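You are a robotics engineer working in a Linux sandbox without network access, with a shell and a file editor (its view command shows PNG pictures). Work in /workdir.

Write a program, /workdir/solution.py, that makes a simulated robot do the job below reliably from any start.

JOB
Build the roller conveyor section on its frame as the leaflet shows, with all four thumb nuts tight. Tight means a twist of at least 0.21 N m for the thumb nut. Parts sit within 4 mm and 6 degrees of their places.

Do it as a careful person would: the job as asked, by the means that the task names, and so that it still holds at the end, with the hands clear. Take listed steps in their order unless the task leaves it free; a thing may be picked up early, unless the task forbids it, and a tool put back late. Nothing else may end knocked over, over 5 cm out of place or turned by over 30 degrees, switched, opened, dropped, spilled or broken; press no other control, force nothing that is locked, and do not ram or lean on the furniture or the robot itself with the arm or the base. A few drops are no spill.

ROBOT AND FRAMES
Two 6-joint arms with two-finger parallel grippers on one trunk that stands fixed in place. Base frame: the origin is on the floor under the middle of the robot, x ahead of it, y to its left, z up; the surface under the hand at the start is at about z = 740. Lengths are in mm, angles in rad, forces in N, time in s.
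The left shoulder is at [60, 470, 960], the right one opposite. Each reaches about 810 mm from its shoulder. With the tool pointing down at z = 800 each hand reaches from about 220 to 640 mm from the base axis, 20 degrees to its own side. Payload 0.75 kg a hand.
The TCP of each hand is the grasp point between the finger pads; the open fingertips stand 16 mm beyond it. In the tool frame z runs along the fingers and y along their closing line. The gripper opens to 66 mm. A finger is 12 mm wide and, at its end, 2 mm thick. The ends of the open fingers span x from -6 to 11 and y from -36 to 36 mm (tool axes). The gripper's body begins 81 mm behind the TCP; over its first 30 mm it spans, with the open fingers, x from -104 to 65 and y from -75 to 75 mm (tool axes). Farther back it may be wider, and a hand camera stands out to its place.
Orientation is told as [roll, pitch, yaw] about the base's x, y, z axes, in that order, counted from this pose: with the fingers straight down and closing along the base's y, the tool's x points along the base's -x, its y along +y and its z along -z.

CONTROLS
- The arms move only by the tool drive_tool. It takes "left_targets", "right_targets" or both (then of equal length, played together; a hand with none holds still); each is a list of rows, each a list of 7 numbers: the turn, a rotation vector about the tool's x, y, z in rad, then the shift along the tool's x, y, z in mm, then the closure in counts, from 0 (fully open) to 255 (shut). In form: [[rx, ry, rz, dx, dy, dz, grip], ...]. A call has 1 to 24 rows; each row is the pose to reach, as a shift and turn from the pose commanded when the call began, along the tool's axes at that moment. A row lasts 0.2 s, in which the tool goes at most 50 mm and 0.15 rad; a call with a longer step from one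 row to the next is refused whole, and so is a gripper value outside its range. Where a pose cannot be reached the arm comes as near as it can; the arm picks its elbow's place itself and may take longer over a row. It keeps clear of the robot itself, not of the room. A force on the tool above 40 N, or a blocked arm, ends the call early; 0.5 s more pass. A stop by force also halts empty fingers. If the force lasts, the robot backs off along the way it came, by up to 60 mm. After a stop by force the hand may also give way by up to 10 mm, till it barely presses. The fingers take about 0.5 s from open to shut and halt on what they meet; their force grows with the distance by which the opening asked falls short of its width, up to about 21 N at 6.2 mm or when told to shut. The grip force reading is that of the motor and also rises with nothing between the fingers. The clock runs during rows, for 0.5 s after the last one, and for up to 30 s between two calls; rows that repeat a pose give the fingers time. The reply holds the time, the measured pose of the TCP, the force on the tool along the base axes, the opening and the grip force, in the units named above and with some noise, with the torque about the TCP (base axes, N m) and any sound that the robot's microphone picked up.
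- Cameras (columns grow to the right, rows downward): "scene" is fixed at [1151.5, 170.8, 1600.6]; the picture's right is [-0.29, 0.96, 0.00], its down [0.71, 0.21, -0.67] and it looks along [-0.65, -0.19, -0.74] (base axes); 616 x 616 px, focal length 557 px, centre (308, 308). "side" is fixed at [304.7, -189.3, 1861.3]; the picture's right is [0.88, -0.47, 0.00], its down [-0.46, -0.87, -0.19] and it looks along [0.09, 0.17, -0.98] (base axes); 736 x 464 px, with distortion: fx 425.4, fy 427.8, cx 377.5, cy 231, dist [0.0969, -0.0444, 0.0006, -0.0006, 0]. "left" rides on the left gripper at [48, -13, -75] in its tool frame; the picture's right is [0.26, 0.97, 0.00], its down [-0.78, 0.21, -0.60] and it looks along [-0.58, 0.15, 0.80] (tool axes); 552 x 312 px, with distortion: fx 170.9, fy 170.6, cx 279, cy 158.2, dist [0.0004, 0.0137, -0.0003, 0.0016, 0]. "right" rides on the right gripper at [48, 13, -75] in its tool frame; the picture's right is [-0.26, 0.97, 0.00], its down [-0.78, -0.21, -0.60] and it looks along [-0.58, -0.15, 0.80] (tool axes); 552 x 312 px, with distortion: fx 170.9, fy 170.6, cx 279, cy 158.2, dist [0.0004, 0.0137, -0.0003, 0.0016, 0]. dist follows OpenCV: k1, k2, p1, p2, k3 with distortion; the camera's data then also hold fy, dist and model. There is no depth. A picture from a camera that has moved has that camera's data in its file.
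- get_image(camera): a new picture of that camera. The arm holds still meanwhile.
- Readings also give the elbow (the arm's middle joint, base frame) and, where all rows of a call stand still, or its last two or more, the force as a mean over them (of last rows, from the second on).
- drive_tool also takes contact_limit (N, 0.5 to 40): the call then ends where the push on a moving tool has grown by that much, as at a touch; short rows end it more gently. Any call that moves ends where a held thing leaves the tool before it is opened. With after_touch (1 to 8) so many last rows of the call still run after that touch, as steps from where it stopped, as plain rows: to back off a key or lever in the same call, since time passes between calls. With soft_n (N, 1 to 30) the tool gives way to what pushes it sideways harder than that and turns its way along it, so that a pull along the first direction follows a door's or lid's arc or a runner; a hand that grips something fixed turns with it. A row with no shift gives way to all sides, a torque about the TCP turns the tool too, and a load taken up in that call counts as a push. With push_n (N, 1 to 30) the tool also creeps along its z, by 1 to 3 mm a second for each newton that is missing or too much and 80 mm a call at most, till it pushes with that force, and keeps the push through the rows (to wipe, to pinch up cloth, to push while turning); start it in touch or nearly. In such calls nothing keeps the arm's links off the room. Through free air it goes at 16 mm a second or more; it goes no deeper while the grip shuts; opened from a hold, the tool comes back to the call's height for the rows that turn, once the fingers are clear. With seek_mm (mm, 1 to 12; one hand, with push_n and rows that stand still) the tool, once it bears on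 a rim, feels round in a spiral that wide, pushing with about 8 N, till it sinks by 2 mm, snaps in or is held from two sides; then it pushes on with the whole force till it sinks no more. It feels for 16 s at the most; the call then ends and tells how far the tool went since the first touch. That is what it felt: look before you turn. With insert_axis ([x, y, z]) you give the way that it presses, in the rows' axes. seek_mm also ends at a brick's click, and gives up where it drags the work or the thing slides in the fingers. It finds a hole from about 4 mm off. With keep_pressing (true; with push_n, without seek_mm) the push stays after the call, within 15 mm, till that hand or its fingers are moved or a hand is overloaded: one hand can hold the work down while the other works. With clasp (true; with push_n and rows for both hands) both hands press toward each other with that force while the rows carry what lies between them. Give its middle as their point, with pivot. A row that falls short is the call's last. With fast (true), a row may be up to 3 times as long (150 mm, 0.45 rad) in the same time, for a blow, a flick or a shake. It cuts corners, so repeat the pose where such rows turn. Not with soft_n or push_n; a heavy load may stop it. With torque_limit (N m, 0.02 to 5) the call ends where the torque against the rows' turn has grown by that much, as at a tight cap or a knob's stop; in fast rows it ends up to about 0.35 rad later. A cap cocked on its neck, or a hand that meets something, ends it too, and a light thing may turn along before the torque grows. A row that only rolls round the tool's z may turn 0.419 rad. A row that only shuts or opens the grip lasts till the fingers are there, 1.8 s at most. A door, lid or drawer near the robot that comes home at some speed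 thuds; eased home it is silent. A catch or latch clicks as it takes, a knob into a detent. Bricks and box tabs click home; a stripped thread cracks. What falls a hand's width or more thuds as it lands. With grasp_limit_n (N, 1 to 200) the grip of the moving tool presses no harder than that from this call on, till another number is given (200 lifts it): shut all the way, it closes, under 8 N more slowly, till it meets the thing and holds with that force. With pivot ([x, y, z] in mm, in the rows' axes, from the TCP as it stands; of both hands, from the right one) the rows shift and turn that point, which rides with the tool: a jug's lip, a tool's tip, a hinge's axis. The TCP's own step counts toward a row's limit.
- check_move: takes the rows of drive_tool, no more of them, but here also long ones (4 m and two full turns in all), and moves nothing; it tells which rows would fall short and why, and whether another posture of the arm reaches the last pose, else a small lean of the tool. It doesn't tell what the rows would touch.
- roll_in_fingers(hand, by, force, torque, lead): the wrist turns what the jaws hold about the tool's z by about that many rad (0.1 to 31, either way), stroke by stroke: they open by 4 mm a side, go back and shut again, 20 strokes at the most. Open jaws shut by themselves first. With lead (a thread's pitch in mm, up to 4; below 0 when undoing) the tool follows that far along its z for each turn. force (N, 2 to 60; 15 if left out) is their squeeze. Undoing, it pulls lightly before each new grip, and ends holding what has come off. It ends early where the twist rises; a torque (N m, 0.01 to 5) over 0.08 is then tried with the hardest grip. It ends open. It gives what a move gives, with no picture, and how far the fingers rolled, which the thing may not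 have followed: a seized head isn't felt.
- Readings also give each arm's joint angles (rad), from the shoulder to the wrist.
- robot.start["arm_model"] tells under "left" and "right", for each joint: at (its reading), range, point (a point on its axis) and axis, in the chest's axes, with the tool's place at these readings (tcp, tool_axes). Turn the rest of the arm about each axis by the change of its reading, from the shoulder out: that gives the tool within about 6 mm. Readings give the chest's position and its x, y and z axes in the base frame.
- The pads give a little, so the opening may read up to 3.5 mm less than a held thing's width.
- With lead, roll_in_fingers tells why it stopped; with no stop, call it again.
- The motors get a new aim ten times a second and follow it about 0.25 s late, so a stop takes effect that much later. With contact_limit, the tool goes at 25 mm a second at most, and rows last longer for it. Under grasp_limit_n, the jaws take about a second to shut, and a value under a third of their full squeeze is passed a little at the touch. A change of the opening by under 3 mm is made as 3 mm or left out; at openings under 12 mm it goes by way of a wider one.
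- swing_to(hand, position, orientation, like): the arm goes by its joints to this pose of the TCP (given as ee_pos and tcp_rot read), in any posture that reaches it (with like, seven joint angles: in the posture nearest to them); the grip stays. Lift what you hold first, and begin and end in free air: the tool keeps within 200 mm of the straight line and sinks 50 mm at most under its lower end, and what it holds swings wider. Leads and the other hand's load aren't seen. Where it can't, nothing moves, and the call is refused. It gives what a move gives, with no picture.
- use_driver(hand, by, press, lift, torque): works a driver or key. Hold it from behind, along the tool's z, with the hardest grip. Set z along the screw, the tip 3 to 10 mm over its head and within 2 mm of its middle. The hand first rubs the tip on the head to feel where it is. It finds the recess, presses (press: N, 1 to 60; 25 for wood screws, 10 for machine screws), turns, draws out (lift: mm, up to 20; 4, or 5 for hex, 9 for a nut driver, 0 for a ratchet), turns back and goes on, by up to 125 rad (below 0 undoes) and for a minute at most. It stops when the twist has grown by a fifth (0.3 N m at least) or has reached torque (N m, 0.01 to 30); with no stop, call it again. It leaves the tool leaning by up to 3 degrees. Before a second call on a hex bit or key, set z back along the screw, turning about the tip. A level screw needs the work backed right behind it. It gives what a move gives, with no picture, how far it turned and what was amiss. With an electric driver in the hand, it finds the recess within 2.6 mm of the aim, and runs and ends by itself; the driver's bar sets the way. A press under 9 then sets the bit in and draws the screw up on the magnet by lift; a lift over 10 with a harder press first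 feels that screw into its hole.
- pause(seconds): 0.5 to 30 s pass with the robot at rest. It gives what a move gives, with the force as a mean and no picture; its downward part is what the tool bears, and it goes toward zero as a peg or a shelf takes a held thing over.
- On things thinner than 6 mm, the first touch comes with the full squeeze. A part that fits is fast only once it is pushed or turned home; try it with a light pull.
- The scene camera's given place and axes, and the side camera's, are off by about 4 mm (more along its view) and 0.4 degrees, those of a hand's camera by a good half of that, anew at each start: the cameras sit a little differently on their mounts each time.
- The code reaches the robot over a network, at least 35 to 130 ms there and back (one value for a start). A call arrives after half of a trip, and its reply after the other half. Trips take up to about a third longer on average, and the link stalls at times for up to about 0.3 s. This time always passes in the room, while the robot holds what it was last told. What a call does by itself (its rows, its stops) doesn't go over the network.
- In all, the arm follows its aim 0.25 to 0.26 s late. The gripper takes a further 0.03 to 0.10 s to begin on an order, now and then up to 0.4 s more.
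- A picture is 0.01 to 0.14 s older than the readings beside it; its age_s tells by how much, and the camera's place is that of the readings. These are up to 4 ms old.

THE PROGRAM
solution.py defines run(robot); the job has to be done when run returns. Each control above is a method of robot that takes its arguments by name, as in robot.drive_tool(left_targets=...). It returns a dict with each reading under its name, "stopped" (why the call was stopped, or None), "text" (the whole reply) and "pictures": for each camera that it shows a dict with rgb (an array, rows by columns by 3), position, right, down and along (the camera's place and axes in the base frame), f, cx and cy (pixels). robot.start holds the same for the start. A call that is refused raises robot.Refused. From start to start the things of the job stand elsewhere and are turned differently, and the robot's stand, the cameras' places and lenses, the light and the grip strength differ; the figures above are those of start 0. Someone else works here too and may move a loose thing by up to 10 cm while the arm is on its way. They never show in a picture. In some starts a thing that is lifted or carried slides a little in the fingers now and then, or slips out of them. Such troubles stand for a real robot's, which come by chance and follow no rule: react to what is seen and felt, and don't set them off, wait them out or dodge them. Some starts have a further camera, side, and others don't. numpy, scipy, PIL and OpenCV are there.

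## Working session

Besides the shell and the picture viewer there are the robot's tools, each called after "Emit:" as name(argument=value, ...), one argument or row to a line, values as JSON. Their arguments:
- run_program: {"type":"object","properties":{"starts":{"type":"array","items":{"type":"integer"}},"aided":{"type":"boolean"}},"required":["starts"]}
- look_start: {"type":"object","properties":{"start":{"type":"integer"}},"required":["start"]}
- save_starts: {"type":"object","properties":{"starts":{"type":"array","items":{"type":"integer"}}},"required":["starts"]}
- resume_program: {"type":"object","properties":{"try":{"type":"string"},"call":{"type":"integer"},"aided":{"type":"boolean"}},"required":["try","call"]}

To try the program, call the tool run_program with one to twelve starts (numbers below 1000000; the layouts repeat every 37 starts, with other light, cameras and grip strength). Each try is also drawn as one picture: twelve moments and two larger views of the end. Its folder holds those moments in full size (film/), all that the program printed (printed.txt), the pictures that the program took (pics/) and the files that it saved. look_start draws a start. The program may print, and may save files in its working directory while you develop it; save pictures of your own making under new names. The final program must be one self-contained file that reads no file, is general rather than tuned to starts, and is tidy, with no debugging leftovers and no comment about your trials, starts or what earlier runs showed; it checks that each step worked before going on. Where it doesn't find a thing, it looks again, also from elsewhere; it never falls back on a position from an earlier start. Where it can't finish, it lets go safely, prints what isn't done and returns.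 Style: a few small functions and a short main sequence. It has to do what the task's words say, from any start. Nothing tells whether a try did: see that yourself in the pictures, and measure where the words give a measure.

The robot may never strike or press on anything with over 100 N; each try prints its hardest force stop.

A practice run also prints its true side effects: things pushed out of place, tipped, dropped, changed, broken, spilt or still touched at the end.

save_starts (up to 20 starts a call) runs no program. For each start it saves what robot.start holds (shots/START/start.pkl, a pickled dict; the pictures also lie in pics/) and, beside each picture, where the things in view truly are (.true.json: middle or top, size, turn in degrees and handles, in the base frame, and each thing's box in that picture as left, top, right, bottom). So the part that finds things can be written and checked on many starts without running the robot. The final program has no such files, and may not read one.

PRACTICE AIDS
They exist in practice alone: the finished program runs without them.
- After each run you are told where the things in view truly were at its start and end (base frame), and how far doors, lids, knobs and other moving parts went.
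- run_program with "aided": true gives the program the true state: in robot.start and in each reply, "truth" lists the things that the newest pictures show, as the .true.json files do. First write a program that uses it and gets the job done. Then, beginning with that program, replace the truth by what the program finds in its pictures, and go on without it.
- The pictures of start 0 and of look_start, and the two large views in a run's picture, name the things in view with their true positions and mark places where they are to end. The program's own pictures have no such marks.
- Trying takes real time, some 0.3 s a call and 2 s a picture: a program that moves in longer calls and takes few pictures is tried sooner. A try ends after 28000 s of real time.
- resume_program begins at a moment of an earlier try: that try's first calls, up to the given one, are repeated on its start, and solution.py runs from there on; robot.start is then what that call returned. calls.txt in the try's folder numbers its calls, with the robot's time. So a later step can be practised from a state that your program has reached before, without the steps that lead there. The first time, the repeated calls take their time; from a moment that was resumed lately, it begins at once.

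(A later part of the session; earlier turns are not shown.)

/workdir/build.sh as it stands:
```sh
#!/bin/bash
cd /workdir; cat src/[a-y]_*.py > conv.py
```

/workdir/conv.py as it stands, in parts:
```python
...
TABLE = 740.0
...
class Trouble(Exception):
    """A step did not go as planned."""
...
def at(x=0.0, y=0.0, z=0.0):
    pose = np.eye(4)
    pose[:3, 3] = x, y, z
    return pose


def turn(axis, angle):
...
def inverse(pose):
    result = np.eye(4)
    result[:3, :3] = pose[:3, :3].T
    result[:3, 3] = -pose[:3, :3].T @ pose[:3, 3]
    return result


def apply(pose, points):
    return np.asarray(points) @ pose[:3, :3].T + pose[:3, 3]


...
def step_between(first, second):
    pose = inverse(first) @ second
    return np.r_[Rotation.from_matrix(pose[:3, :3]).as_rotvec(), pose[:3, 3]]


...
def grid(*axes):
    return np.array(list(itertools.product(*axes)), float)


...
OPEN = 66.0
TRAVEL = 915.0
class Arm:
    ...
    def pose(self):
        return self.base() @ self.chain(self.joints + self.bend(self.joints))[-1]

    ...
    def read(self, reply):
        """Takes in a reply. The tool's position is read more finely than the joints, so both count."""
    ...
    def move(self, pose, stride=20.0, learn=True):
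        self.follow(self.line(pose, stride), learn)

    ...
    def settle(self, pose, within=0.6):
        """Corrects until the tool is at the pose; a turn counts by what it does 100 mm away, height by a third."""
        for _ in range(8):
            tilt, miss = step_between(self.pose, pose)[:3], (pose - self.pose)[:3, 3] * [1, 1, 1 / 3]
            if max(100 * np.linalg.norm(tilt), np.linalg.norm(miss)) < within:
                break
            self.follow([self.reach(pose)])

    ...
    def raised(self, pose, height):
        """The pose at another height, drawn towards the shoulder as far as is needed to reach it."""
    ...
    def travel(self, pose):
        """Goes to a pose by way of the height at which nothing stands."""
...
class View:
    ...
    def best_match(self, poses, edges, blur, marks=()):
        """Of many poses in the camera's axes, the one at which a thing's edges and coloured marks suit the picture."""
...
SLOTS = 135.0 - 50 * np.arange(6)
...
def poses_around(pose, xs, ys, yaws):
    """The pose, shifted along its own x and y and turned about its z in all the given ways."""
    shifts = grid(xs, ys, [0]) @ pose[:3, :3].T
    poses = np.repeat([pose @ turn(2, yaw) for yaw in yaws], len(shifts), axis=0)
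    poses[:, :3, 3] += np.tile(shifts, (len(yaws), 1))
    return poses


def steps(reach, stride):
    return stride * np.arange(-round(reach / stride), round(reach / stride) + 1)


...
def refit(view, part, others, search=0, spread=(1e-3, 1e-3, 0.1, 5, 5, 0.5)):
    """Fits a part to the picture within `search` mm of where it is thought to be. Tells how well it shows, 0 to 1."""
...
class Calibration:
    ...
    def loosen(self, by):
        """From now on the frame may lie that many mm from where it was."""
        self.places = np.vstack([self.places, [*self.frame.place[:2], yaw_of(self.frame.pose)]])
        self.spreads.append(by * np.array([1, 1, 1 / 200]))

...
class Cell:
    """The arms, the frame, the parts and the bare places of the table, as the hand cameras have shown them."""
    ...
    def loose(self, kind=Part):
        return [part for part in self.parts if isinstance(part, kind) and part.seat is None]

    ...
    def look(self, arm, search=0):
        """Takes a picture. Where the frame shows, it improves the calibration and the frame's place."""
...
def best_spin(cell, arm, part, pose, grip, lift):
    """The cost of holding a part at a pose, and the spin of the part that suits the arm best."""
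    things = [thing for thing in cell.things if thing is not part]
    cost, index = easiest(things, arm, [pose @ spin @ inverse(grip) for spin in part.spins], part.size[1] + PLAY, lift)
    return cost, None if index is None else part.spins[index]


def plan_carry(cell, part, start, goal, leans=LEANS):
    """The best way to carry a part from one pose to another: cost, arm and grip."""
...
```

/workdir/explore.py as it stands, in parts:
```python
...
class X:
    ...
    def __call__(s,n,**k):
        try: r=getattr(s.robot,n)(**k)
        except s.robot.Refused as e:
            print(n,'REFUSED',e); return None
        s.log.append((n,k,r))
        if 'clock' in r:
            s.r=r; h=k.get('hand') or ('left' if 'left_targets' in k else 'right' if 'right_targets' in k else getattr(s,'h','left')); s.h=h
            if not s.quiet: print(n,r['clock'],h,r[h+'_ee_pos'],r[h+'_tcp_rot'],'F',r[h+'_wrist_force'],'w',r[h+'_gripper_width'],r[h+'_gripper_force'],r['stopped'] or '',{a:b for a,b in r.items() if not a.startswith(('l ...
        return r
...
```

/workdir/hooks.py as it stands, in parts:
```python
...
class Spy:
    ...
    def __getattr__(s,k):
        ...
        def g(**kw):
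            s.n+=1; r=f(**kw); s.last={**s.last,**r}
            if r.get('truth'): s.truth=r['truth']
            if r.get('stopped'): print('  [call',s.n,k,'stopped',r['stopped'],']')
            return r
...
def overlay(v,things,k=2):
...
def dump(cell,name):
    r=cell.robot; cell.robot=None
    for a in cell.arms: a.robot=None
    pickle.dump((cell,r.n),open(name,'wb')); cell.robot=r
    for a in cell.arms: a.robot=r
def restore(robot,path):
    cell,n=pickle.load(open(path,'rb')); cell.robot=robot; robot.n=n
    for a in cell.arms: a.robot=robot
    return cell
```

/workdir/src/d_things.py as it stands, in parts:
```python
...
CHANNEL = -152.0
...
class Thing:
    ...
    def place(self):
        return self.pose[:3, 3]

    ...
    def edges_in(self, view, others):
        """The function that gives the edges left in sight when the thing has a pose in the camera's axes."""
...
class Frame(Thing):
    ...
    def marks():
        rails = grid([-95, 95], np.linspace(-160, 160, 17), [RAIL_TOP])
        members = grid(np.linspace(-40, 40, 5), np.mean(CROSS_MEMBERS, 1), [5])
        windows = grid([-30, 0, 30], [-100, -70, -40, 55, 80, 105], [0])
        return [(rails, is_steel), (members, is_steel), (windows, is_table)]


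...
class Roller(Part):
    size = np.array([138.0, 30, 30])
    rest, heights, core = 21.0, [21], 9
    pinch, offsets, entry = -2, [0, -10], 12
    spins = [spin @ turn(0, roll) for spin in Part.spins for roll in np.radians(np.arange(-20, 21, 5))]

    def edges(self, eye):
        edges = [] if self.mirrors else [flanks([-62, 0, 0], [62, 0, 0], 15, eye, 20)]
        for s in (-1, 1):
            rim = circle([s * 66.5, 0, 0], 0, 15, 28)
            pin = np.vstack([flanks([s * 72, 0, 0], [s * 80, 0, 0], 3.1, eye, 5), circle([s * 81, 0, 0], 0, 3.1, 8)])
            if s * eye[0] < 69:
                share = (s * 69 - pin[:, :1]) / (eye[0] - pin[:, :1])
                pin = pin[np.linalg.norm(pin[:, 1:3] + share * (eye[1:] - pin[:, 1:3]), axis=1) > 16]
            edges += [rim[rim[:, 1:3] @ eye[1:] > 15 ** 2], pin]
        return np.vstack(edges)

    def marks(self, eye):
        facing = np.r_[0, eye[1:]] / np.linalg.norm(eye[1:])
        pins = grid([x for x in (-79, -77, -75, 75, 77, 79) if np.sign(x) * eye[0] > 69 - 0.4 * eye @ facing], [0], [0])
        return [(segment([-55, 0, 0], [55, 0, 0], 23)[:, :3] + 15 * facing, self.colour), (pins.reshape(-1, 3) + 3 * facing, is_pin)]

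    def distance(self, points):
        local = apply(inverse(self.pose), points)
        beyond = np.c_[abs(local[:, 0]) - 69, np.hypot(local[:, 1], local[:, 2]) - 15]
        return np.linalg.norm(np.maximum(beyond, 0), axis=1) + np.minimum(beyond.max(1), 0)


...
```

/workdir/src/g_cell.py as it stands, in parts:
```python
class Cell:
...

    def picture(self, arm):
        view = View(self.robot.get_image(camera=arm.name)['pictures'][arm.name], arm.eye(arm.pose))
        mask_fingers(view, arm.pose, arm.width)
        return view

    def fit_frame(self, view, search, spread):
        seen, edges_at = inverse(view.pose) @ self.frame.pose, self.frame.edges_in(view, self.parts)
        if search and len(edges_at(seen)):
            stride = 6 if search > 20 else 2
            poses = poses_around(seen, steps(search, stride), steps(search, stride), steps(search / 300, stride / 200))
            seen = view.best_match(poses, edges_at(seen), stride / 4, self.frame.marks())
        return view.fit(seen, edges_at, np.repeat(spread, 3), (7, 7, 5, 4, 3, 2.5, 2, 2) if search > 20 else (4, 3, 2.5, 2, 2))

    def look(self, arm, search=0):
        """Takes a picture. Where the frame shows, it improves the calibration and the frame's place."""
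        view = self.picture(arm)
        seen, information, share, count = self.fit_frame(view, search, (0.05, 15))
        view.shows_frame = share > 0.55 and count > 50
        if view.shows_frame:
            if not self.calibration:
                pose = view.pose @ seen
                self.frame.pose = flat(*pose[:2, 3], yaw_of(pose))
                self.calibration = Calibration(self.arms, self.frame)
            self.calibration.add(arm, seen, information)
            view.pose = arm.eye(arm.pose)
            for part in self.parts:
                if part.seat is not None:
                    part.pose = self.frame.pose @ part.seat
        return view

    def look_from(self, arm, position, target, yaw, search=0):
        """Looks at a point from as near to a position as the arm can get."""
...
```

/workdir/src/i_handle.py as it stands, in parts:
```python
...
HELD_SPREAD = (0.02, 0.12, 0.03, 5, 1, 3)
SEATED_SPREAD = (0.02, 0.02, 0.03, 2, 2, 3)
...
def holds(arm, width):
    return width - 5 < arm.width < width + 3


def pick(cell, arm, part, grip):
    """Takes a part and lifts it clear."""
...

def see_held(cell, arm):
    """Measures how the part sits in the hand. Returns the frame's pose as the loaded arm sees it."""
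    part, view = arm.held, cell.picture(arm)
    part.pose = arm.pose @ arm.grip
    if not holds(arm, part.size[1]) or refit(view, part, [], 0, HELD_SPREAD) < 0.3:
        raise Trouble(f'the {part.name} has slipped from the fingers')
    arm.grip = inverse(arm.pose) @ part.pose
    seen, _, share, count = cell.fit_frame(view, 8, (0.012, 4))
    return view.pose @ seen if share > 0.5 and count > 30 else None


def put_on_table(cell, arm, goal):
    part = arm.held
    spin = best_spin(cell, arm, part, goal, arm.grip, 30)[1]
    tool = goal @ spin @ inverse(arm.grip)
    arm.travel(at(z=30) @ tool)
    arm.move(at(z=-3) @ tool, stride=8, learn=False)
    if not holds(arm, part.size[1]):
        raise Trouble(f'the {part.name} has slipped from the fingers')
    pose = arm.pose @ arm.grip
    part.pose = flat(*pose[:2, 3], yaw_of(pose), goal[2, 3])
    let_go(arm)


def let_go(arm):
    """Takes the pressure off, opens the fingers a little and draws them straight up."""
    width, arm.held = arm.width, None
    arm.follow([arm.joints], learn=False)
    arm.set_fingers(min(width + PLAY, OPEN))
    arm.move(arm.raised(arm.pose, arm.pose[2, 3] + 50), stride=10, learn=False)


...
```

Emit:
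resume_program(
  try="runs/016_start4",
  call=124,
)

```text
start 4: the program ran to its end; ended at 293 s after 35 calls; force stops 0; side effects: none; picture: runs/019_start4/film.png
truly, at the start (base frame, mm): steel roller middle [443.0, 245.0, 761.0], turned 0.0 degrees; steel roller middle [551.0, 245.0, 761.0], turned 180.0 degrees; steel roller middle [599.0, 245.0, 761.0], turned 0.0 degrees; brake roller middle [495.0, 245.0, 761.0], turned 0.0 degrees; steel roller middle [703.0, 245.0, 761.0], turned 0.0 degrees; brake roller middle [651.0, 245.0, 761.0], turned 0.0 degrees; end stop middle [620.0, -415.0, 789.0], turned -90.0 degrees; guide bar middle [590.0, -257.0, 748.0], turned 1.0 degrees; guide bar middle [639.0, -369.0, 748.0], turned -3.0 degrees; thumb nut middle [429.0, -57.0, 748.0], turned 66.0 degrees; thumb nut middle [412.0, 32.0, 748.0], turned 92.0 degrees; thumb nut middle [394.0, 102.0, 748.0], turned 81.0 degrees; thumb nut middle [407.0, -186.0, 748.0], turned -11.0 degrees; conveyor frame middle [600.0, -50.0, 777.0], turned -90.0 degrees
truly, at the end (base frame, mm): steel roller middle [443.0, 245.0, 761.0], turned 0.0 degrees; steel roller middle [551.0, 245.0, 761.0], turned 180.0 degrees; steel roller middle [599.0, 245.0, 761.0], turned 0.0 degrees; brake roller middle [495.0, 245.0, 761.0], turned 0.0 degrees; steel roller middle [703.0, 245.0, 761.0], turned 0.0 degrees; brake roller middle [651.0, 245.0, 761.0], turned 0.0 degrees; end stop middle [620.0, -415.0, 789.0], turned -90.0 degrees; guide bar middle [590.0, -257.0, 748.0], turned 1.0 degrees; guide bar middle [639.0, -369.0, 748.0], turned -3.0 degrees; thumb nut middle [412.0, -351.0, 748.0], turned 22.0 degrees; thumb nut middle [430.0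, 388.0, 748.0], turned 108.0 degrees; thumb nut middle [440.0, 477.0, 748.0], turned 126.0 degrees; thumb nut middle [441.0, -442.0, 748.0], turned -55.0 degrees; conveyor frame middle [439.0, -25.0, 777.0], turned -90.0 degrees
[32.9, 32.9] [array([-88.46, 168.08,  51.19]), array([ -89.98, -169.44,   49.89])]
start 139 felt [599.28 -48.82] -0.001 seen [598.96 -49.34 739.92] -0.003 0.93 232 z [np.float64(791.2), np.float64(789.9)] [-8.3, 5.2, 3.5] [-3.9, -2.2, 8.7] [32.9, 32.9]
0 141 felt [441.11 -23.57] 0.003 seen [440.49 -24.42 740.27] -0.000 0.91 224 z [np.float64(791.2), np.float64(790.0)] [12.6, -9.8, -8.4] [10.8, 8.4, -8.5] [32.9, 32.9]
1 143 felt [438.39 -23.16] 0.001 seen [437.98 -23.87 740.6 ] -0.002 0.93 229 z [np.float64(791.4), np.float64(790.1)] [8.5, -7.3, -8.4] [10.1, 7.9, -9.9] [32.9, 32.9]
2 145 felt [438.06 -23.45] -0.000 seen [437.75 -24.07 740.58] -0.001 0.93 230 z [np.float64(791.6), np.float64(790.3)] [-11.5, 8.4, 2.9] [6.6, 7.6, -10.1] [32.9, 32.9]
3 147 felt [438.3  -23.67] 0.000 seen [437.78 -24.22 740.36] -0.002 0.94 230 z [np.float64(791.4), np.float64(790.1)] [-13.4, 9.7, 3.5] [-8.3, -4.2, 0.4] [32.9, 32.9]
4 149 felt [438.69 -23.87] 0.001 seen [437.9  -24.42 740.13] -0.003 0.93 232 z [np.float64(791.0), np.float64(789.7)] [-16.7, 12.9, 5.8] [-9.9, -5.4, 2.4] [32.9, 32.9]
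relax 151 felt [438.83 -23.9 ] 0.001 seen [438.02 -24.45 740.1 ] -0.002 0.94 234 z [np.float64(791.0), np.float64(789.7)] [-11.8, 9.7, 4.7] [-8.8, -5.7, 1.4] [32.9, 32.9]
[436.48 -22.64 740.  ] -0.0012673211677659546
[438.11 -24.03 740.  ] -0.0016440770975776559
[439.35 -23.81]
159
```

```bash
cd /workdir && cat > src/k_fit.py <<'E'


# ---------------------------------------------------------------- fitting parts to the frame

def gap(part, pose, seat):
    """How far a part at a pose is from a seat at its worse end: sideways, and upwards."""
    ends = grid(np.array([-0.37, 0.37]) * part.size[0], [0], [0])
    miss = apply(pose, ends) - apply(seat, ends)
    return np.linalg.norm(miss[:, :2], axis=1).max(), miss[:, 2].max()


def line_up(cell, arm, seat, height, within):
    """Brings the held part to a height above its seat, by what the camera shows. Returns the seat as seen."""
    for _ in range(5):
        frame = see_held(cell, arm)
        if frame is None:
            raise Trouble('the frame does not show where it should')
        aside, above = gap(arm.held, arm.held.pose, frame @ seat)
        print('   line', arm.robot.n, '%.1f %.1f' % (aside, above), step_between(cell.frame.pose, frame) * [57, 57, 57, 1, 1, 1], (arm.grip[:3, 3]), arm.held.quality)
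        if aside < within and abs(above - height) < 3:
            break
        tool = at(z=height) @ frame @ seat @ inverse(arm.grip)
        arm.move(tool, stride=8)
        arm.settle(tool)
    return frame @ seat


def put_in_frame(cell, arm, seat):
    part = arm.held
    spin = best_spin(cell, arm, part, cell.frame.pose @ seat, arm.grip, part.entry + 20)[1]
    if spin is None:
        raise Trouble(f'the {part.name} sits too far askew in the fingers')
    seat = seat @ spin
    arm.travel(arm.raised(cell.frame.pose @ seat @ inverse(arm.grip), TABLE + seat[2, 3] + part.entry + 50))
    goal = line_up(cell, arm, seat, part.entry + 5, 1.0)
    arm.move(at(z=-3) @ goal @ inverse(arm.grip), stride=3, learn=False)
    print('   felt', gap(part, arm.pose @ arm.grip, goal))
    frame = see_held(cell, arm)
    print('   seen', gap(part, part.pose, frame @ seat), arm.grip[:3, 3], step_between(goal @ inverse(seat), frame) * [57, 57, 57, 1, 1, 1])
    part.seat = seat
    let_go(arm)
    part.pose = cell.frame.pose @ seat
    view = cell.look(arm, 4)
    q = refit(view, part, cell.things, 0, SEATED_SPREAD)
    print('   left', view.shows_frame, '%.2f' % q, step_between(cell.frame.pose @ seat, part.pose) * [57, 57, 57, 1, 1, 1])
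    part.pose = cell.frame.pose @ seat
E
python - <<'E'
p='src/i_handle.py'; s=open(p).read()
s=s.replace("    if not holds(arm, part.size[1]) or refit(view, part, [], 0, HELD_SPREAD) < 0.3:","    part.quality = refit(view, part, [], 0, HELD_SPREAD)\n    if not holds(arm, part.size[1]):")
open(p,'w').write(s)
E
./build.sh; cat >> hooks.py <<'E'
class Film:
    """keeps an overlay of each picture, drawn just before the next robot call"""
    def __init__(s,cell):
        s.cell=cell; s.ims=[]; s.v=None; robot=cell.robot; orig=Cell.picture; ff=Cell.fit_frame
        def pic(c,arm):
            s.flush(); s.v=orig(c,arm); s.n=robot.n; s.seen=None; return s.v
        def fit(c,v,*a):
            r=ff(c,v,*a); s.seen=r; return r
        Cell.picture=pic; Cell.fit_frame=fit; robot.before=s.flush
    def flush(s):
        if s.v is None: return
        c=s.cell; F=Frame(s.v.pose@s.seen[0] if s.seen else c.frame.pose)
        im=overlay(s.v,[F]+c.parts,1.45); cv2.putText(im,'%d'%s.n+(' %.2f/%d'%s.seen[2:] if s.seen else ''),(5,20),0,.6,(255,255,255),2); s.v=None
        cv2.imwrite('o%04d.jpg'%s.n,im)
E
sed -i 's/            s.n+=1; r=f/            s.__dict__.get("before",int)(); s.n+=1; r=f/' hooks.py
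cat > sheet.py <<'E'
import sys,glob,cv2,numpy as np
d=sorted(glob.glob('/workdir/runs/%s*'%sys.argv[1]))[-1]; fs=sorted(glob.glob(d+'/o*.jpg')); a=[int(x) for x in sys.argv[2:]]
lo,n=a[0],(a[1] if len(a)>1 else 6)
fs=[f for f in fs if int(f[-8:-4])>=lo][:n] if len(a)<3 else [f for f in fs if int(f[-8:-4]) in a]
ims=[cv2.imread(f) for f in fs]
if len(ims)%2: ims.append(ims[0]*0)
cv2.imwrite('/workdir/v/g.png',np.vstack([np.hstack(ims[i:i+2]) for i in range(0,len(ims),2)]))
E
cat > exp1.py <<'E'
from hooks import *
def run(robot):
    robot=Spy(robot); cell=restore(robot,'/workdir/runs/019_start4/shifted.pkl'); L,R=cell.arms; film=Film(cell)
    for kind,k in((SteelRoller,0),(SteelRoller,1),(SteelRoller,2),(BrakeRoller,3)):
        seat=at(0,SLOTS[k],37); part=min(cell.loose(kind),key=lambda p:p.place[0])
        cost,arm,grip=plan_carry(cell,part,part.pose,cell.frame.pose@seat); print(part.name,k,cost,arm.name,grip[:3,3],np.degrees(np.arcsin(grip[2,0])))
        pick(cell,arm,part,grip); print('   width',arm.width,robot.last[arm.name+'_wrist_force']); put_in_frame(cell,arm,seat)
    film.flush(); print(robot.n)
E
```

```text
(no output)
```

Emit:
resume_program(
  try="runs/019_start4",
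  call=159,
)

```text
start 4: the program crashed; ended at 394 s after 79 calls; force stops 0; side effects: lane roller1 is still touched; picture: runs/020_start4/film.png
truly, at the start (base frame, mm): steel roller middle [443.0, 245.0, 761.0], turned 0.0 degrees; steel roller middle [551.0, 245.0, 761.0], turned 180.0 degrees; steel roller middle [599.0, 245.0, 761.0], turned 0.0 degrees; brake roller middle [495.0, 245.0, 761.0], turned 0.0 degrees; steel roller middle [703.0, 245.0, 761.0], turned 0.0 degrees; brake roller middle [651.0, 245.0, 761.0], turned 0.0 degrees; end stop middle [620.0, -415.0, 789.0], turned -90.0 degrees; guide bar middle [590.0, -257.0, 748.0], turned 1.0 degrees; guide bar middle [639.0, -369.0, 748.0], turned -3.0 degrees; thumb nut middle [429.0, -57.0, 748.0], turned 66.0 degrees; thumb nut middle [412.0, 32.0, 748.0], turned 92.0 degrees; thumb nut middle [394.0, 102.0, 748.0], turned 81.0 degrees; thumb nut middle [407.0, -186.0, 748.0], turned -11.0 degrees; conveyor frame middle [600.0, -50.0, 777.0], turned -90.0 degrees
truly, at the end (base frame, mm): steel roller middle [437.0, 109.0, 780.0], turned 90.0 degrees; steel roller middle [446.0, 61.0, 794.0], turned -44.0 degrees; steel roller middle [599.0, 245.0, 761.0], turned 0.0 degrees; brake roller middle [495.0, 245.0, 761.0], turned 0.0 degrees; steel roller middle [703.0, 245.0, 761.0], turned 0.0 degrees; brake roller middle [651.0, 245.0, 761.0], turned 0.0 degrees; end stop middle [620.0, -415.0, 789.0], turned -90.0 degrees; guide bar middle [590.0, -257.0, 748.0], turned 1.0 degrees; guide bar middle [639.0, -369.0, 748.0], turned -3.0 degrees; thumb nut middle [412.0, -351.0, 748.0], turned 22.0 degrees; thumb nut middle [430.0, 388.0, 748.0], turned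 108.0 degrees; thumb nut middle [440.0, 477.0, 748.0], turned 126.0 degrees; thumb nut middle [441.0, -442.0, 748.0], turned -55.0 degrees; conveyor frame middle [439.0, -25.0, 777.0], turned -90.0 degrees; conveyor leaflet middle [895.0, 0.0, 873.0], turned -102.0 degrees
steel roller 0 0.4920373751201953 left [3.5 0.  6. ] 0.0
   width 29.0 [-1.2, 0.6, -9.4]
   line 175 6.9 56.1 [ 0.04 -0.25  0.16  8.01 -0.22 -0.63] [1.74 0.02 6.97] 1.0
   line 178 7.2 18.2 [ 0.23 -0.1   0.05 -0.36 -0.35 -0.36] [2.05 0.19 6.8 ] 0.4166666666666667
   line 188 1.1 16.9 [ 0.15  0.1   0.03 -0.18  0.28 -0.32] [1.85 0.24 6.71] 0.4166666666666667
   line 198 2.2 16.1 [ 0.43  0.08 -0.1  -1.73 -0.07 -0.31] [1.42 0.23 6.59] 0.25
   line 205 1.1 19.3 [ 0.59  0.39 -0.41 -3.47  0.27  0.1 ] [ 1.13 -0.03  6.23] 0.75
   felt (np.float64(0.8042135976827048), np.float64(1.324736909797707))
   seen (np.float64(1.1984477231629904), np.float64(3.0749429817267355)) [ 0.41 -0.08  6.21] [-0.44 -0.41  0.48  3.78 -0.37 -0.39]
   left True 0.94 [ 0.    0.16  0.03 -1.07 -0.54 -0.15]
steel roller 1 1.6575966287359731 left [3.5 0.  6. ] 0.0
   width 29.0 [-0.6, 0.0, -8.4]
   line 228 6.5 57.0 [ 0.31 -0.07  0.08  8.01  0.07 -0.56] [2.62 0.29 4.28] 0.9166666666666666
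Traceback (most recent call last):
  File "/workdir/exp1.py", line 7, in run
    pick(cell,arm,part,grip); print('   width',arm.width,robot.last[arm.name+'_wrist_force']); put_in_frame(cell,arm,seat)
                                                                                               ~~~~~~~~~~~~^^^^^^^^^^^^^^^
  File "/workdir/conv.py", line 1227, in put_in_frame
    goal = line_up(cell, arm, seat, part.entry + 5, 1.0)
  File "/workdir/conv.py", line 1209, in line_up
    raise Trouble('the frame does not show where it should')
conv.Trouble: the frame does not show where it should
```

```bash
cd /workdir && ls runs/020_start4/*.jpg; python sheet.py 020 162 8
```

```text
runs/020_start4/o0165.jpg
runs/020_start4/o0175.jpg
runs/020_start4/o0178.jpg
runs/020_start4/o0188.jpg
runs/020_start4/o0198.jpg
runs/020_start4/o0205.jpg
runs/020_start4/o0212.jpg
runs/020_start4/o0216.jpg
runs/020_start4/o0220.jpg
runs/020_start4/o0228.jpg
```

View /workdir/v/g.png

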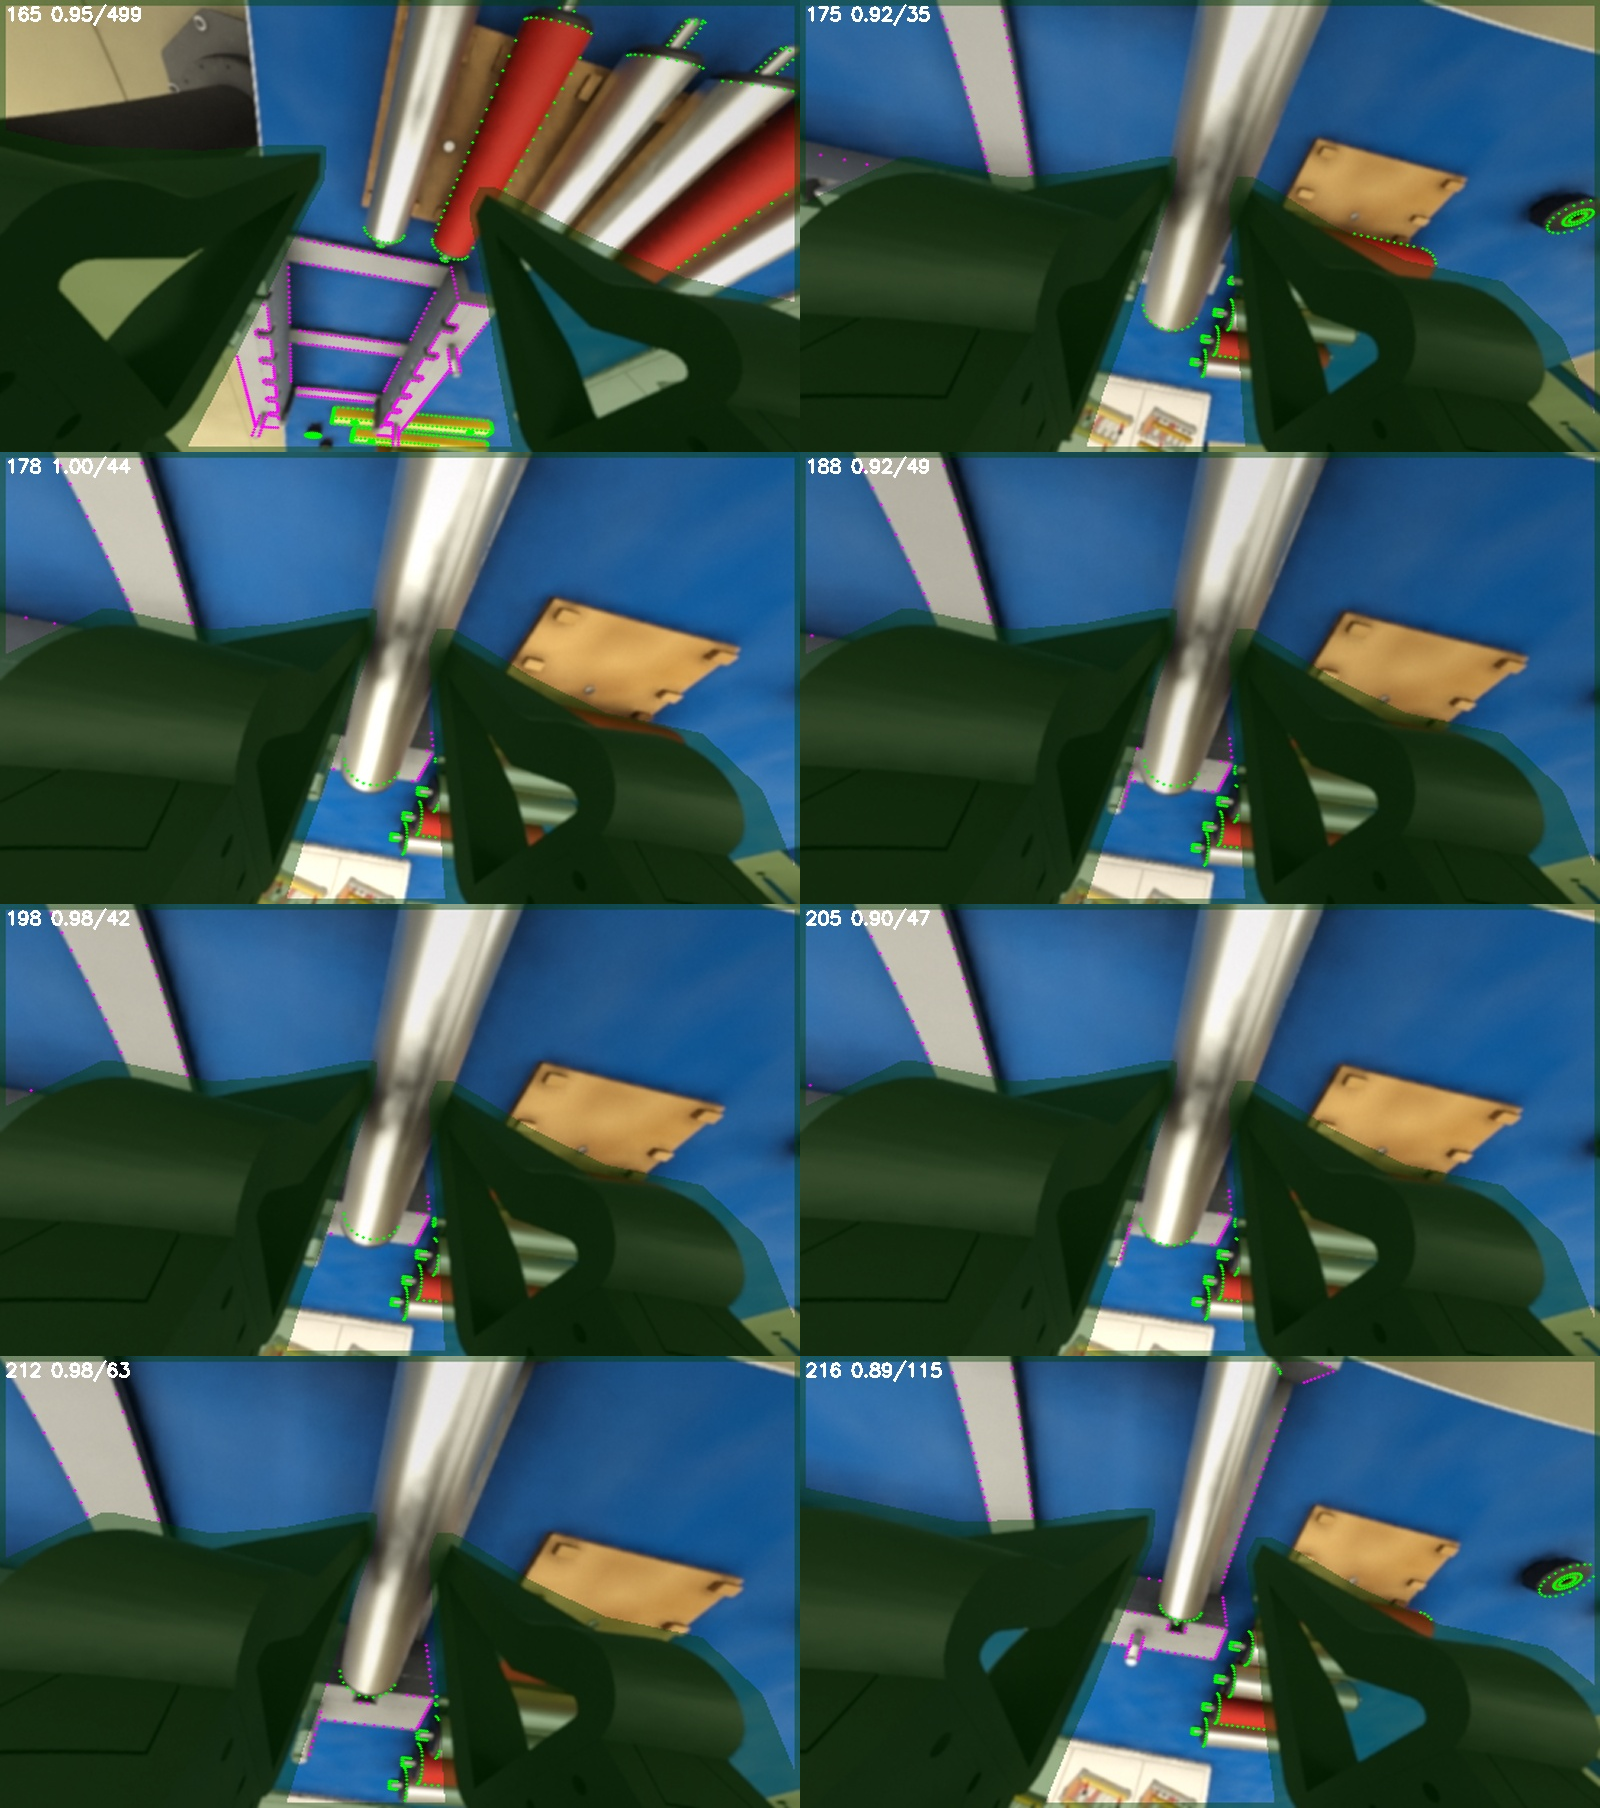

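```bash
cd /workdir && python - <<'E'
p='src/g_cell.py'; s=open(p).read()
a=s.index("    def fit_frame"); b=s.index("        if view.shows_frame:")
s=s[:a]+'''    def fit_frame(self, view, search):
        """Fits the frame where it is expected and, if that suits the picture better, up to `search` mm from there."""
        seen, edges_at = inverse(view.pose) @ self.frame.pose, self.frame.edges_in(view, self.parts)
        spread, stride = np.repeat([0.01 + min(search, 40) / 1000, 3 + min(search, 40) / 3], 3), 6 if search > 20 else 2
        reaches = (7, 7, 5, 4, 3, 2.5, 2, 2) if search > 20 else (4, 3, 2.5, 2, 2)
        fit = view.fit(seen, edges_at, spread, reaches)
        if search and len(edges_at(seen)):
            poses = poses_around(seen, steps(search, stride), steps(search, stride), steps(search / 300, stride / 200))
            other = view.fit(view.best_match(poses, edges_at(seen), stride / 4, self.frame.marks()), edges_at, spread, reaches)
            if other[3] > 1.04 * fit[3] + 4:
                return other
        return fit

    def look(self, arm, search=0):
        """Takes a picture. Where the frame shows, it improves the calibration and the frame's place."""
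        view = self.picture(arm)
        seen, information, share, count = self.fit_frame(view, search)
        view.shows_frame = share > 0.6 and count > (80 if search else 30)
'''+s[b:]
s=s.replace('''            for part in self.parts:
                if part.seat is not None:
                    part.pose = self.frame.pose @ part.seat
        return view
''','''            self.carry_along(arm)
        return view

    def carry_along(self, arm):
        """Brings the poses of the parts on the frame and in the hand up to date."""
        for part in self.parts:
            if part.seat is not None:
                part.pose = self.frame.pose @ part.seat
        if arm.held:
            arm.held.pose = arm.pose @ arm.grip
''')
s=s.replace('''    def picture(self, arm):
''','''    def picture(self, arm):
        self.carry_along(arm)
''')
open(p,'w').write(s)
p='src/d_things.py'; s=open(p).read()
s=s.replace("pinch, offsets, entry = -2, [0, -10], 12","pinch, offsets, entry = -2, [0, -10], 21")
open(p,'w').write(s)
p='src/i_handle.py'; s=open(p).read()
a=s.index("def see_held"); b=s.index("def put_on_table")
s=s[:a]+'''def see_held(cell, arm):
    """Measures how the part sits in the hand."""
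    part, view = arm.held, cell.look(arm)
    part.quality = refit(view, part, [], 0, HELD_SPREAD)
    if not holds(arm, part.size[1]):
        raise Trouble(f'the {part.name} has slipped from the fingers')
    print('   held', arm.robot.n, 'q %.2f' % part.quality, step_between(arm.grip, inverse(arm.pose) @ part.pose) * [57, 57, 57, 1, 1, 1], arm.width)
    arm.grip = inverse(arm.pose) @ part.pose


'''+s[b:]
open(p,'w').write(s)
E
cat > src/k_fit.py <<'E'


# ---------------------------------------------------------------- fitting parts to the frame

def gap(part, pose, seat):
    """How far a part at a pose is from a seat at its worse end: sideways, and upwards."""
    ends = grid(np.array([-0.37, 0.37]) * part.size[0], [0], [0])
    miss = apply(pose, ends) - apply(seat, ends)
    return np.linalg.norm(miss[:, :2], axis=1).max(), miss[:, 2].max()


def over_seat(cell, arm, seat, height):
    return at(z=height) @ cell.frame.pose @ seat @ inverse(arm.grip)


def line_up(cell, arm, seat):
    """Brings the held part to just above where it will meet the frame."""
    part = arm.held
    arm.travel(arm.raised(over_seat(cell, arm, seat, 0), TABLE + seat[2, 3] + part.pinch + part.entry + 45))
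    for height in (part.entry + 12, part.entry + 4):
        see_held(cell, arm)
        arm.move(over_seat(cell, arm, seat, height), stride=8)
        arm.settle(over_seat(cell, arm, seat, height), 0.7)
        print('   line', np.array(gap(part, arm.pose @ arm.grip, cell.frame.pose @ seat)))


def inspect(cell, arm, part):
    """Looks whether a part lies in its seat."""
    arm.opening, middle = OPEN, (cell.frame.place + part.place) / 2
    cell.calibration.loosen(2)
    view = cell.look_from(arm, np.r_[middle[:2] + [-50, 60 * arm.side], TRAVEL + 10], middle, -0.8 * arm.side, 6)
    part.quality = refit(view, part, cell.things, 0, SEATED_SPREAD)
    print('   left', arm.robot.n, view.shows_frame, '%.2f' % part.quality, step_between(cell.frame.pose @ part.seat, part.pose) * [57, 57, 57, 1, 1, 1], cell.frame.place[:2])
    cell.carry_along(arm)


def put_in_frame(cell, arm, seat):
    part = arm.held
    spin = best_spin(cell, arm, part, cell.frame.pose @ seat, arm.grip, part.entry + 20)[1]
    if spin is None:
        raise Trouble(f'the {part.name} sits too far askew in the fingers')
    line_up(cell, arm, seat @ spin)
    arm.move(over_seat(cell, arm, seat @ spin, -3), stride=3, learn=False)
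    print('   felt', np.array(gap(part, arm.pose @ arm.grip, cell.frame.pose @ seat @ spin)))
    part.seat = seat
    let_go(arm)
    inspect(cell, arm, part)
E
./build.sh; cat > exp1.py <<'E'
from hooks import *
def run(robot):
    robot=Spy(robot); cell=restore(robot,'/workdir/runs/019_start4/shifted.pkl'); L,R=cell.arms; film=Film(cell)
    def carry(part,seat):
        cost,arm,grip=plan_carry(cell,part,part.pose,cell.frame.pose@seat); print(part.name,seat[:3,3],'%.1f'%cost,arm.name,grip[:3,3],np.degrees(np.arcsin(grip[2,0])))
        pick(cell,arm,part,grip); put_in_frame(cell,arm,seat); dump(cell,'s%d.pkl'%robot.n)
    try:
        for kind,k,via in((SteelRoller,4,2),(SteelRoller,2,None),(SteelRoller,1,None),(SteelRoller,0,None),(BrakeRoller,5,3),(BrakeRoller,3,None)):
            part=min(cell.loose(kind),key=lambda p:p.place[0]); print('direct',plan_carry(cell,part,part.pose,cell.frame.pose@at(0,SLOTS[k],40))[0])
            if via: carry(part,at(0,SLOTS[via],40))
            carry(part,at(0,SLOTS[k],40))
        carry(cell.loose(EndStop)[0],at(0,CHANNEL,49))
        for X in(-89,89): carry(max(cell.loose(Bar),key=lambda p:p.place[1]),at(X,0,54)@turn(2,np.pi/2))
    finally: film.flush(); print(robot.n)
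E
```

```text
(no output)
```

Emit:
resume_program(
  try="runs/019_start4",
  call=159,
)

```text
start 4: the program crashed; ended at 475 s after 118 calls; force stops 0; side effects: none; picture: runs/021_start4/film.png
truly, at the start (base frame, mm): steel roller middle [443.0, 245.0, 761.0], turned 0.0 degrees; steel roller middle [551.0, 245.0, 761.0], turned 180.0 degrees; steel roller middle [599.0, 245.0, 761.0], turned 0.0 degrees; brake roller middle [495.0, 245.0, 761.0], turned 0.0 degrees; steel roller middle [703.0, 245.0, 761.0], turned 0.0 degrees; brake roller middle [651.0, 245.0, 761.0], turned 0.0 degrees; end stop middle [620.0, -415.0, 789.0], turned -90.0 degrees; guide bar middle [590.0, -257.0, 748.0], turned 1.0 degrees; guide bar middle [639.0, -369.0, 748.0], turned -3.0 degrees; thumb nut middle [429.0, -57.0, 748.0], turned 66.0 degrees; thumb nut middle [412.0, 32.0, 748.0], turned 92.0 degrees; thumb nut middle [394.0, 102.0, 748.0], turned 81.0 degrees; thumb nut middle [407.0, -186.0, 748.0], turned -11.0 degrees; conveyor frame middle [600.0, -50.0, 777.0], turned -90.0 degrees
truly, at the end (base frame, mm): steel roller middle [439.0, -90.0, 780.0], turned -90.0 degrees; steel roller middle [438.0, 9.0, 780.0], turned -90.0 degrees; steel roller middle [438.0, 60.0, 780.0], turned -90.0 degrees; brake roller middle [495.0, 245.0, 761.0], turned 0.0 degrees; steel roller middle [703.0, 245.0, 761.0], turned 0.0 degrees; brake roller middle [651.0, 245.0, 761.0], turned 0.0 degrees; end stop middle [620.0, -415.0, 789.0], turned -90.0 degrees; guide bar middle [590.0, -257.0, 748.0], turned 1.0 degrees; guide bar middle [639.0, -369.0, 748.0], turned -3.0 degrees; thumb nut middle [412.0, -351.0, 748.0], turned 22.0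 degrees; thumb nut middle [430.0, 388.0, 748.0], turned 108.0 degrees; thumb nut middle [440.0, 477.0, 748.0], turned 126.0 degrees; thumb nut middle [441.0, -442.0, 748.0], turned -55.0 degrees; conveyor frame middle [439.0, -25.0, 777.0], turned -90.0 degrees
direct 4.563901402550909
steel roller [ 0. 35. 40.] 1.0 left [3.5 0.  6. ] 0.0
   held 174 q 1.00 [ 0.    1.68 -0.35  0.94 -0.14 -0.15] 29.0
   line [ 0.65 33.95]
   held 179 q 0.92 [-0.    0.16 -0.04  0.39 -0.04 -0.05] 29.0
   line [ 0.34 25.54]
   felt [ 2.56 -0.01]
   left 194 True 0.38 [-0.   -0.38 -1.3  -0.84 -0.29 -0.09] [437.97 -24.51]
steel roller [  0. -65.  40.] 1.1 right [3.5 0.  6. ] 0.0
   held 207 q 0.50 [0.   0.89 0.3  0.84 0.09 0.02] 29.0
   line [ 0.33 32.43]
   held 211 q 0.50 [ 0.    0.65 -0.14  1.03 -0.05  0.15] 29.0
   line [ 0.37 25.76]
   felt [0.48 0.26]
   left 222 True 0.71 [ 0.    0.6   0.08  0.64  0.63 -1.96] [437.64 -24.03]
direct 1.7719265532525905
steel roller [ 0. 35. 40.] 1.8 left [3.5 0.  6. ] 0.0
   held 235 q 1.00 [0.   1.69 0.1  2.05 0.02 0.08] 28.8
   line [ 0.61 32.3 ]
   held 239 q 1.00 [ 0.    0.55 -0.    0.95 -0.    0.03] 28.8
   line [ 0.58 24.6 ]
   felt [ 0.81 -0.56]
   left 247 True 0.85 [ 0.    0.46 -0.42 -0.25 -0.8  -2.42] [437.56 -24.24]
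direct 0.8959421275031882
steel roller [ 0. 85. 40.] 0.9 left [3.5 0.  6. ] 0.0
   held 260 q 0.75 [ 0.02  1.28 -1.17  0.59 -0.45 -0.28] 29.2
   line [ 0.64 33.21]
   held 265 q 0.92 [ 0.    0.73 -0.08  1.1  -0.05 -0.01] 29.2
   line [ 0.49 23.71]
   felt [ 0.96 -0.09]
   left 277 True 0.47 [-0.   -0.48 -0.59 -0.62 -0.38  1.02] [437.74 -24.25]
direct inf
277
Traceback (most recent call last):
  File "/workdir/exp1.py", line 11, in run
    carry(part,at(0,SLOTS[k],40))
    ~~~~~^^^^^^^^^^^^^^^^^^^^^^^^
  File "/workdir/exp1.py", line 5, in carry
    cost,arm,grip=plan_carry(cell,part,part.pose,cell.frame.pose@seat); print(part.name,seat[:3,3],'%.1f'%cost,arm.name,grip[:3,3],np.degrees(np.arcsin(grip[2,0])))
                                                                                                               ^^^^^^^^
AttributeError: 'NoneType' object has no attribute 'name'
```

```bash
cd /workdir && python sheet.py 021 194 207 222 277
```

```text
(no output)
```

View /workdir/v/g.png

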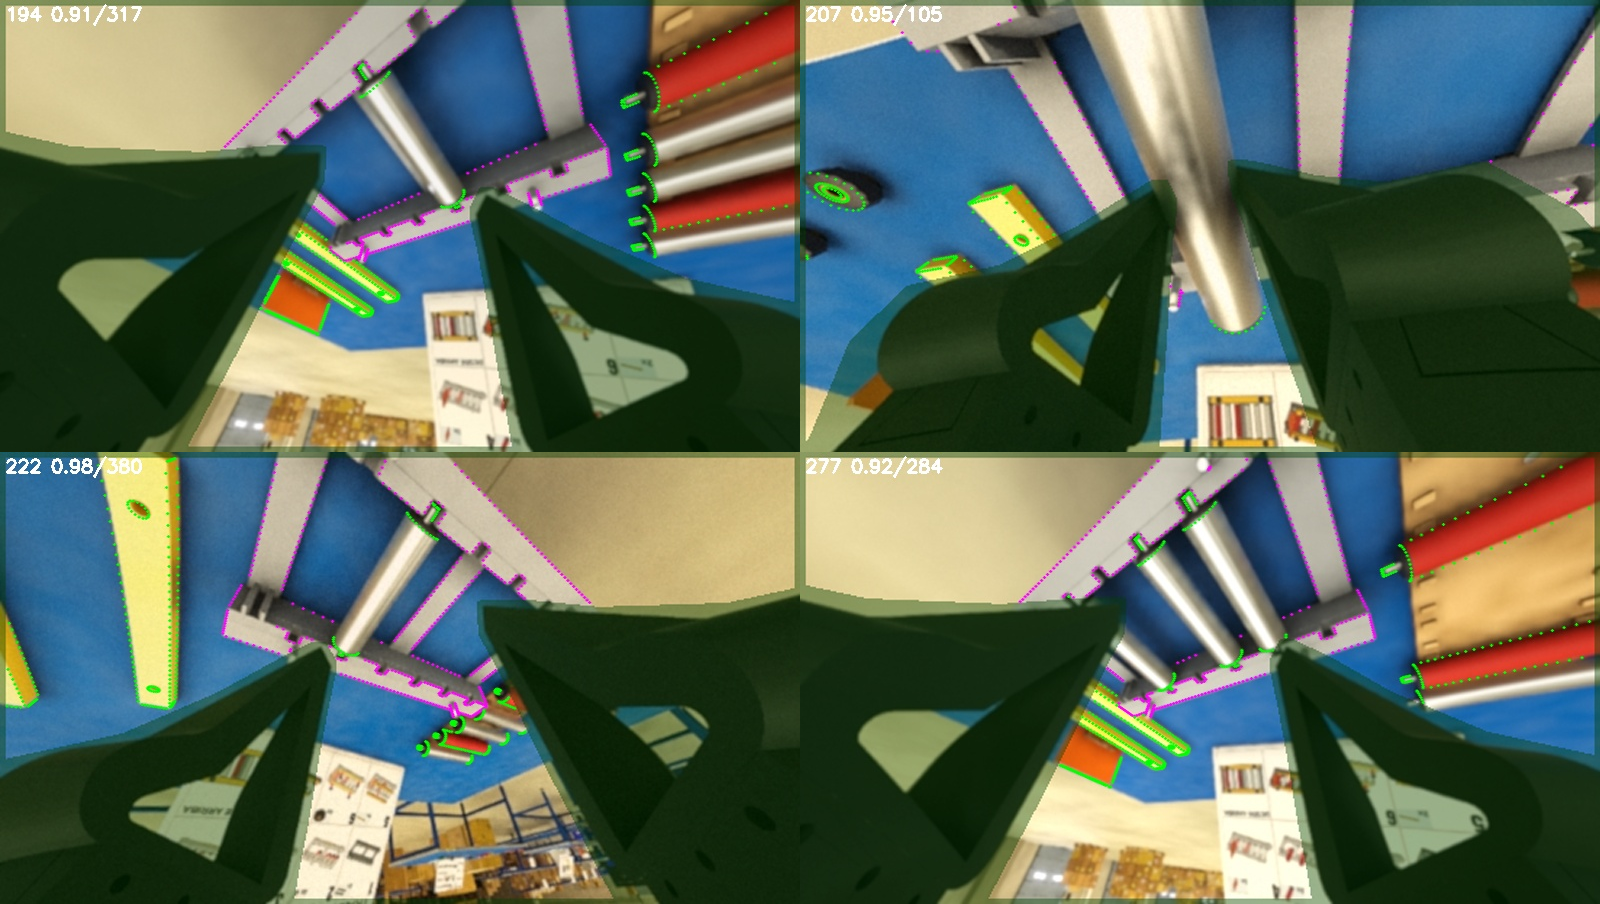

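```bash
cd /workdir && ls runs/021_start4/pics | head -20 | tr '\n' ' '; python - <<'E'
import cv2,glob,numpy as np
fs=sorted(glob.glob('/workdir/runs/021_start4/pics/*.png'))
a=cv2.imread(fs[1]); b=cv2.imread(fs[5]); c=cv2.imread(fs[3]); d=cv2.imread(fs[0])
z=lambda im,x,y,w,h,k:cv2.resize(im[y:y+h,x:x+w],None,fx=k,fy=k,interpolation=cv2.INTER_CUBIC)
cv2.imwrite('/workdir/v/g.png',np.hstack([z(a,220,0,150,250,3),z(b,180,0,150,250,3),z(d,340,0,150,125,6)[:, :700]]))
E
```

```text
195_right.json 195_right.png 201_left.json 201_left.png 211_left.json 211_left.png 216_left.json 216_left.png 232_left.json 232_left.png 238_right.json 238_right.png 247_right.json 247_right.png 251_right.json 251_right.png 263_right.json 263_right.png 267_left.json 267_left.png 
```

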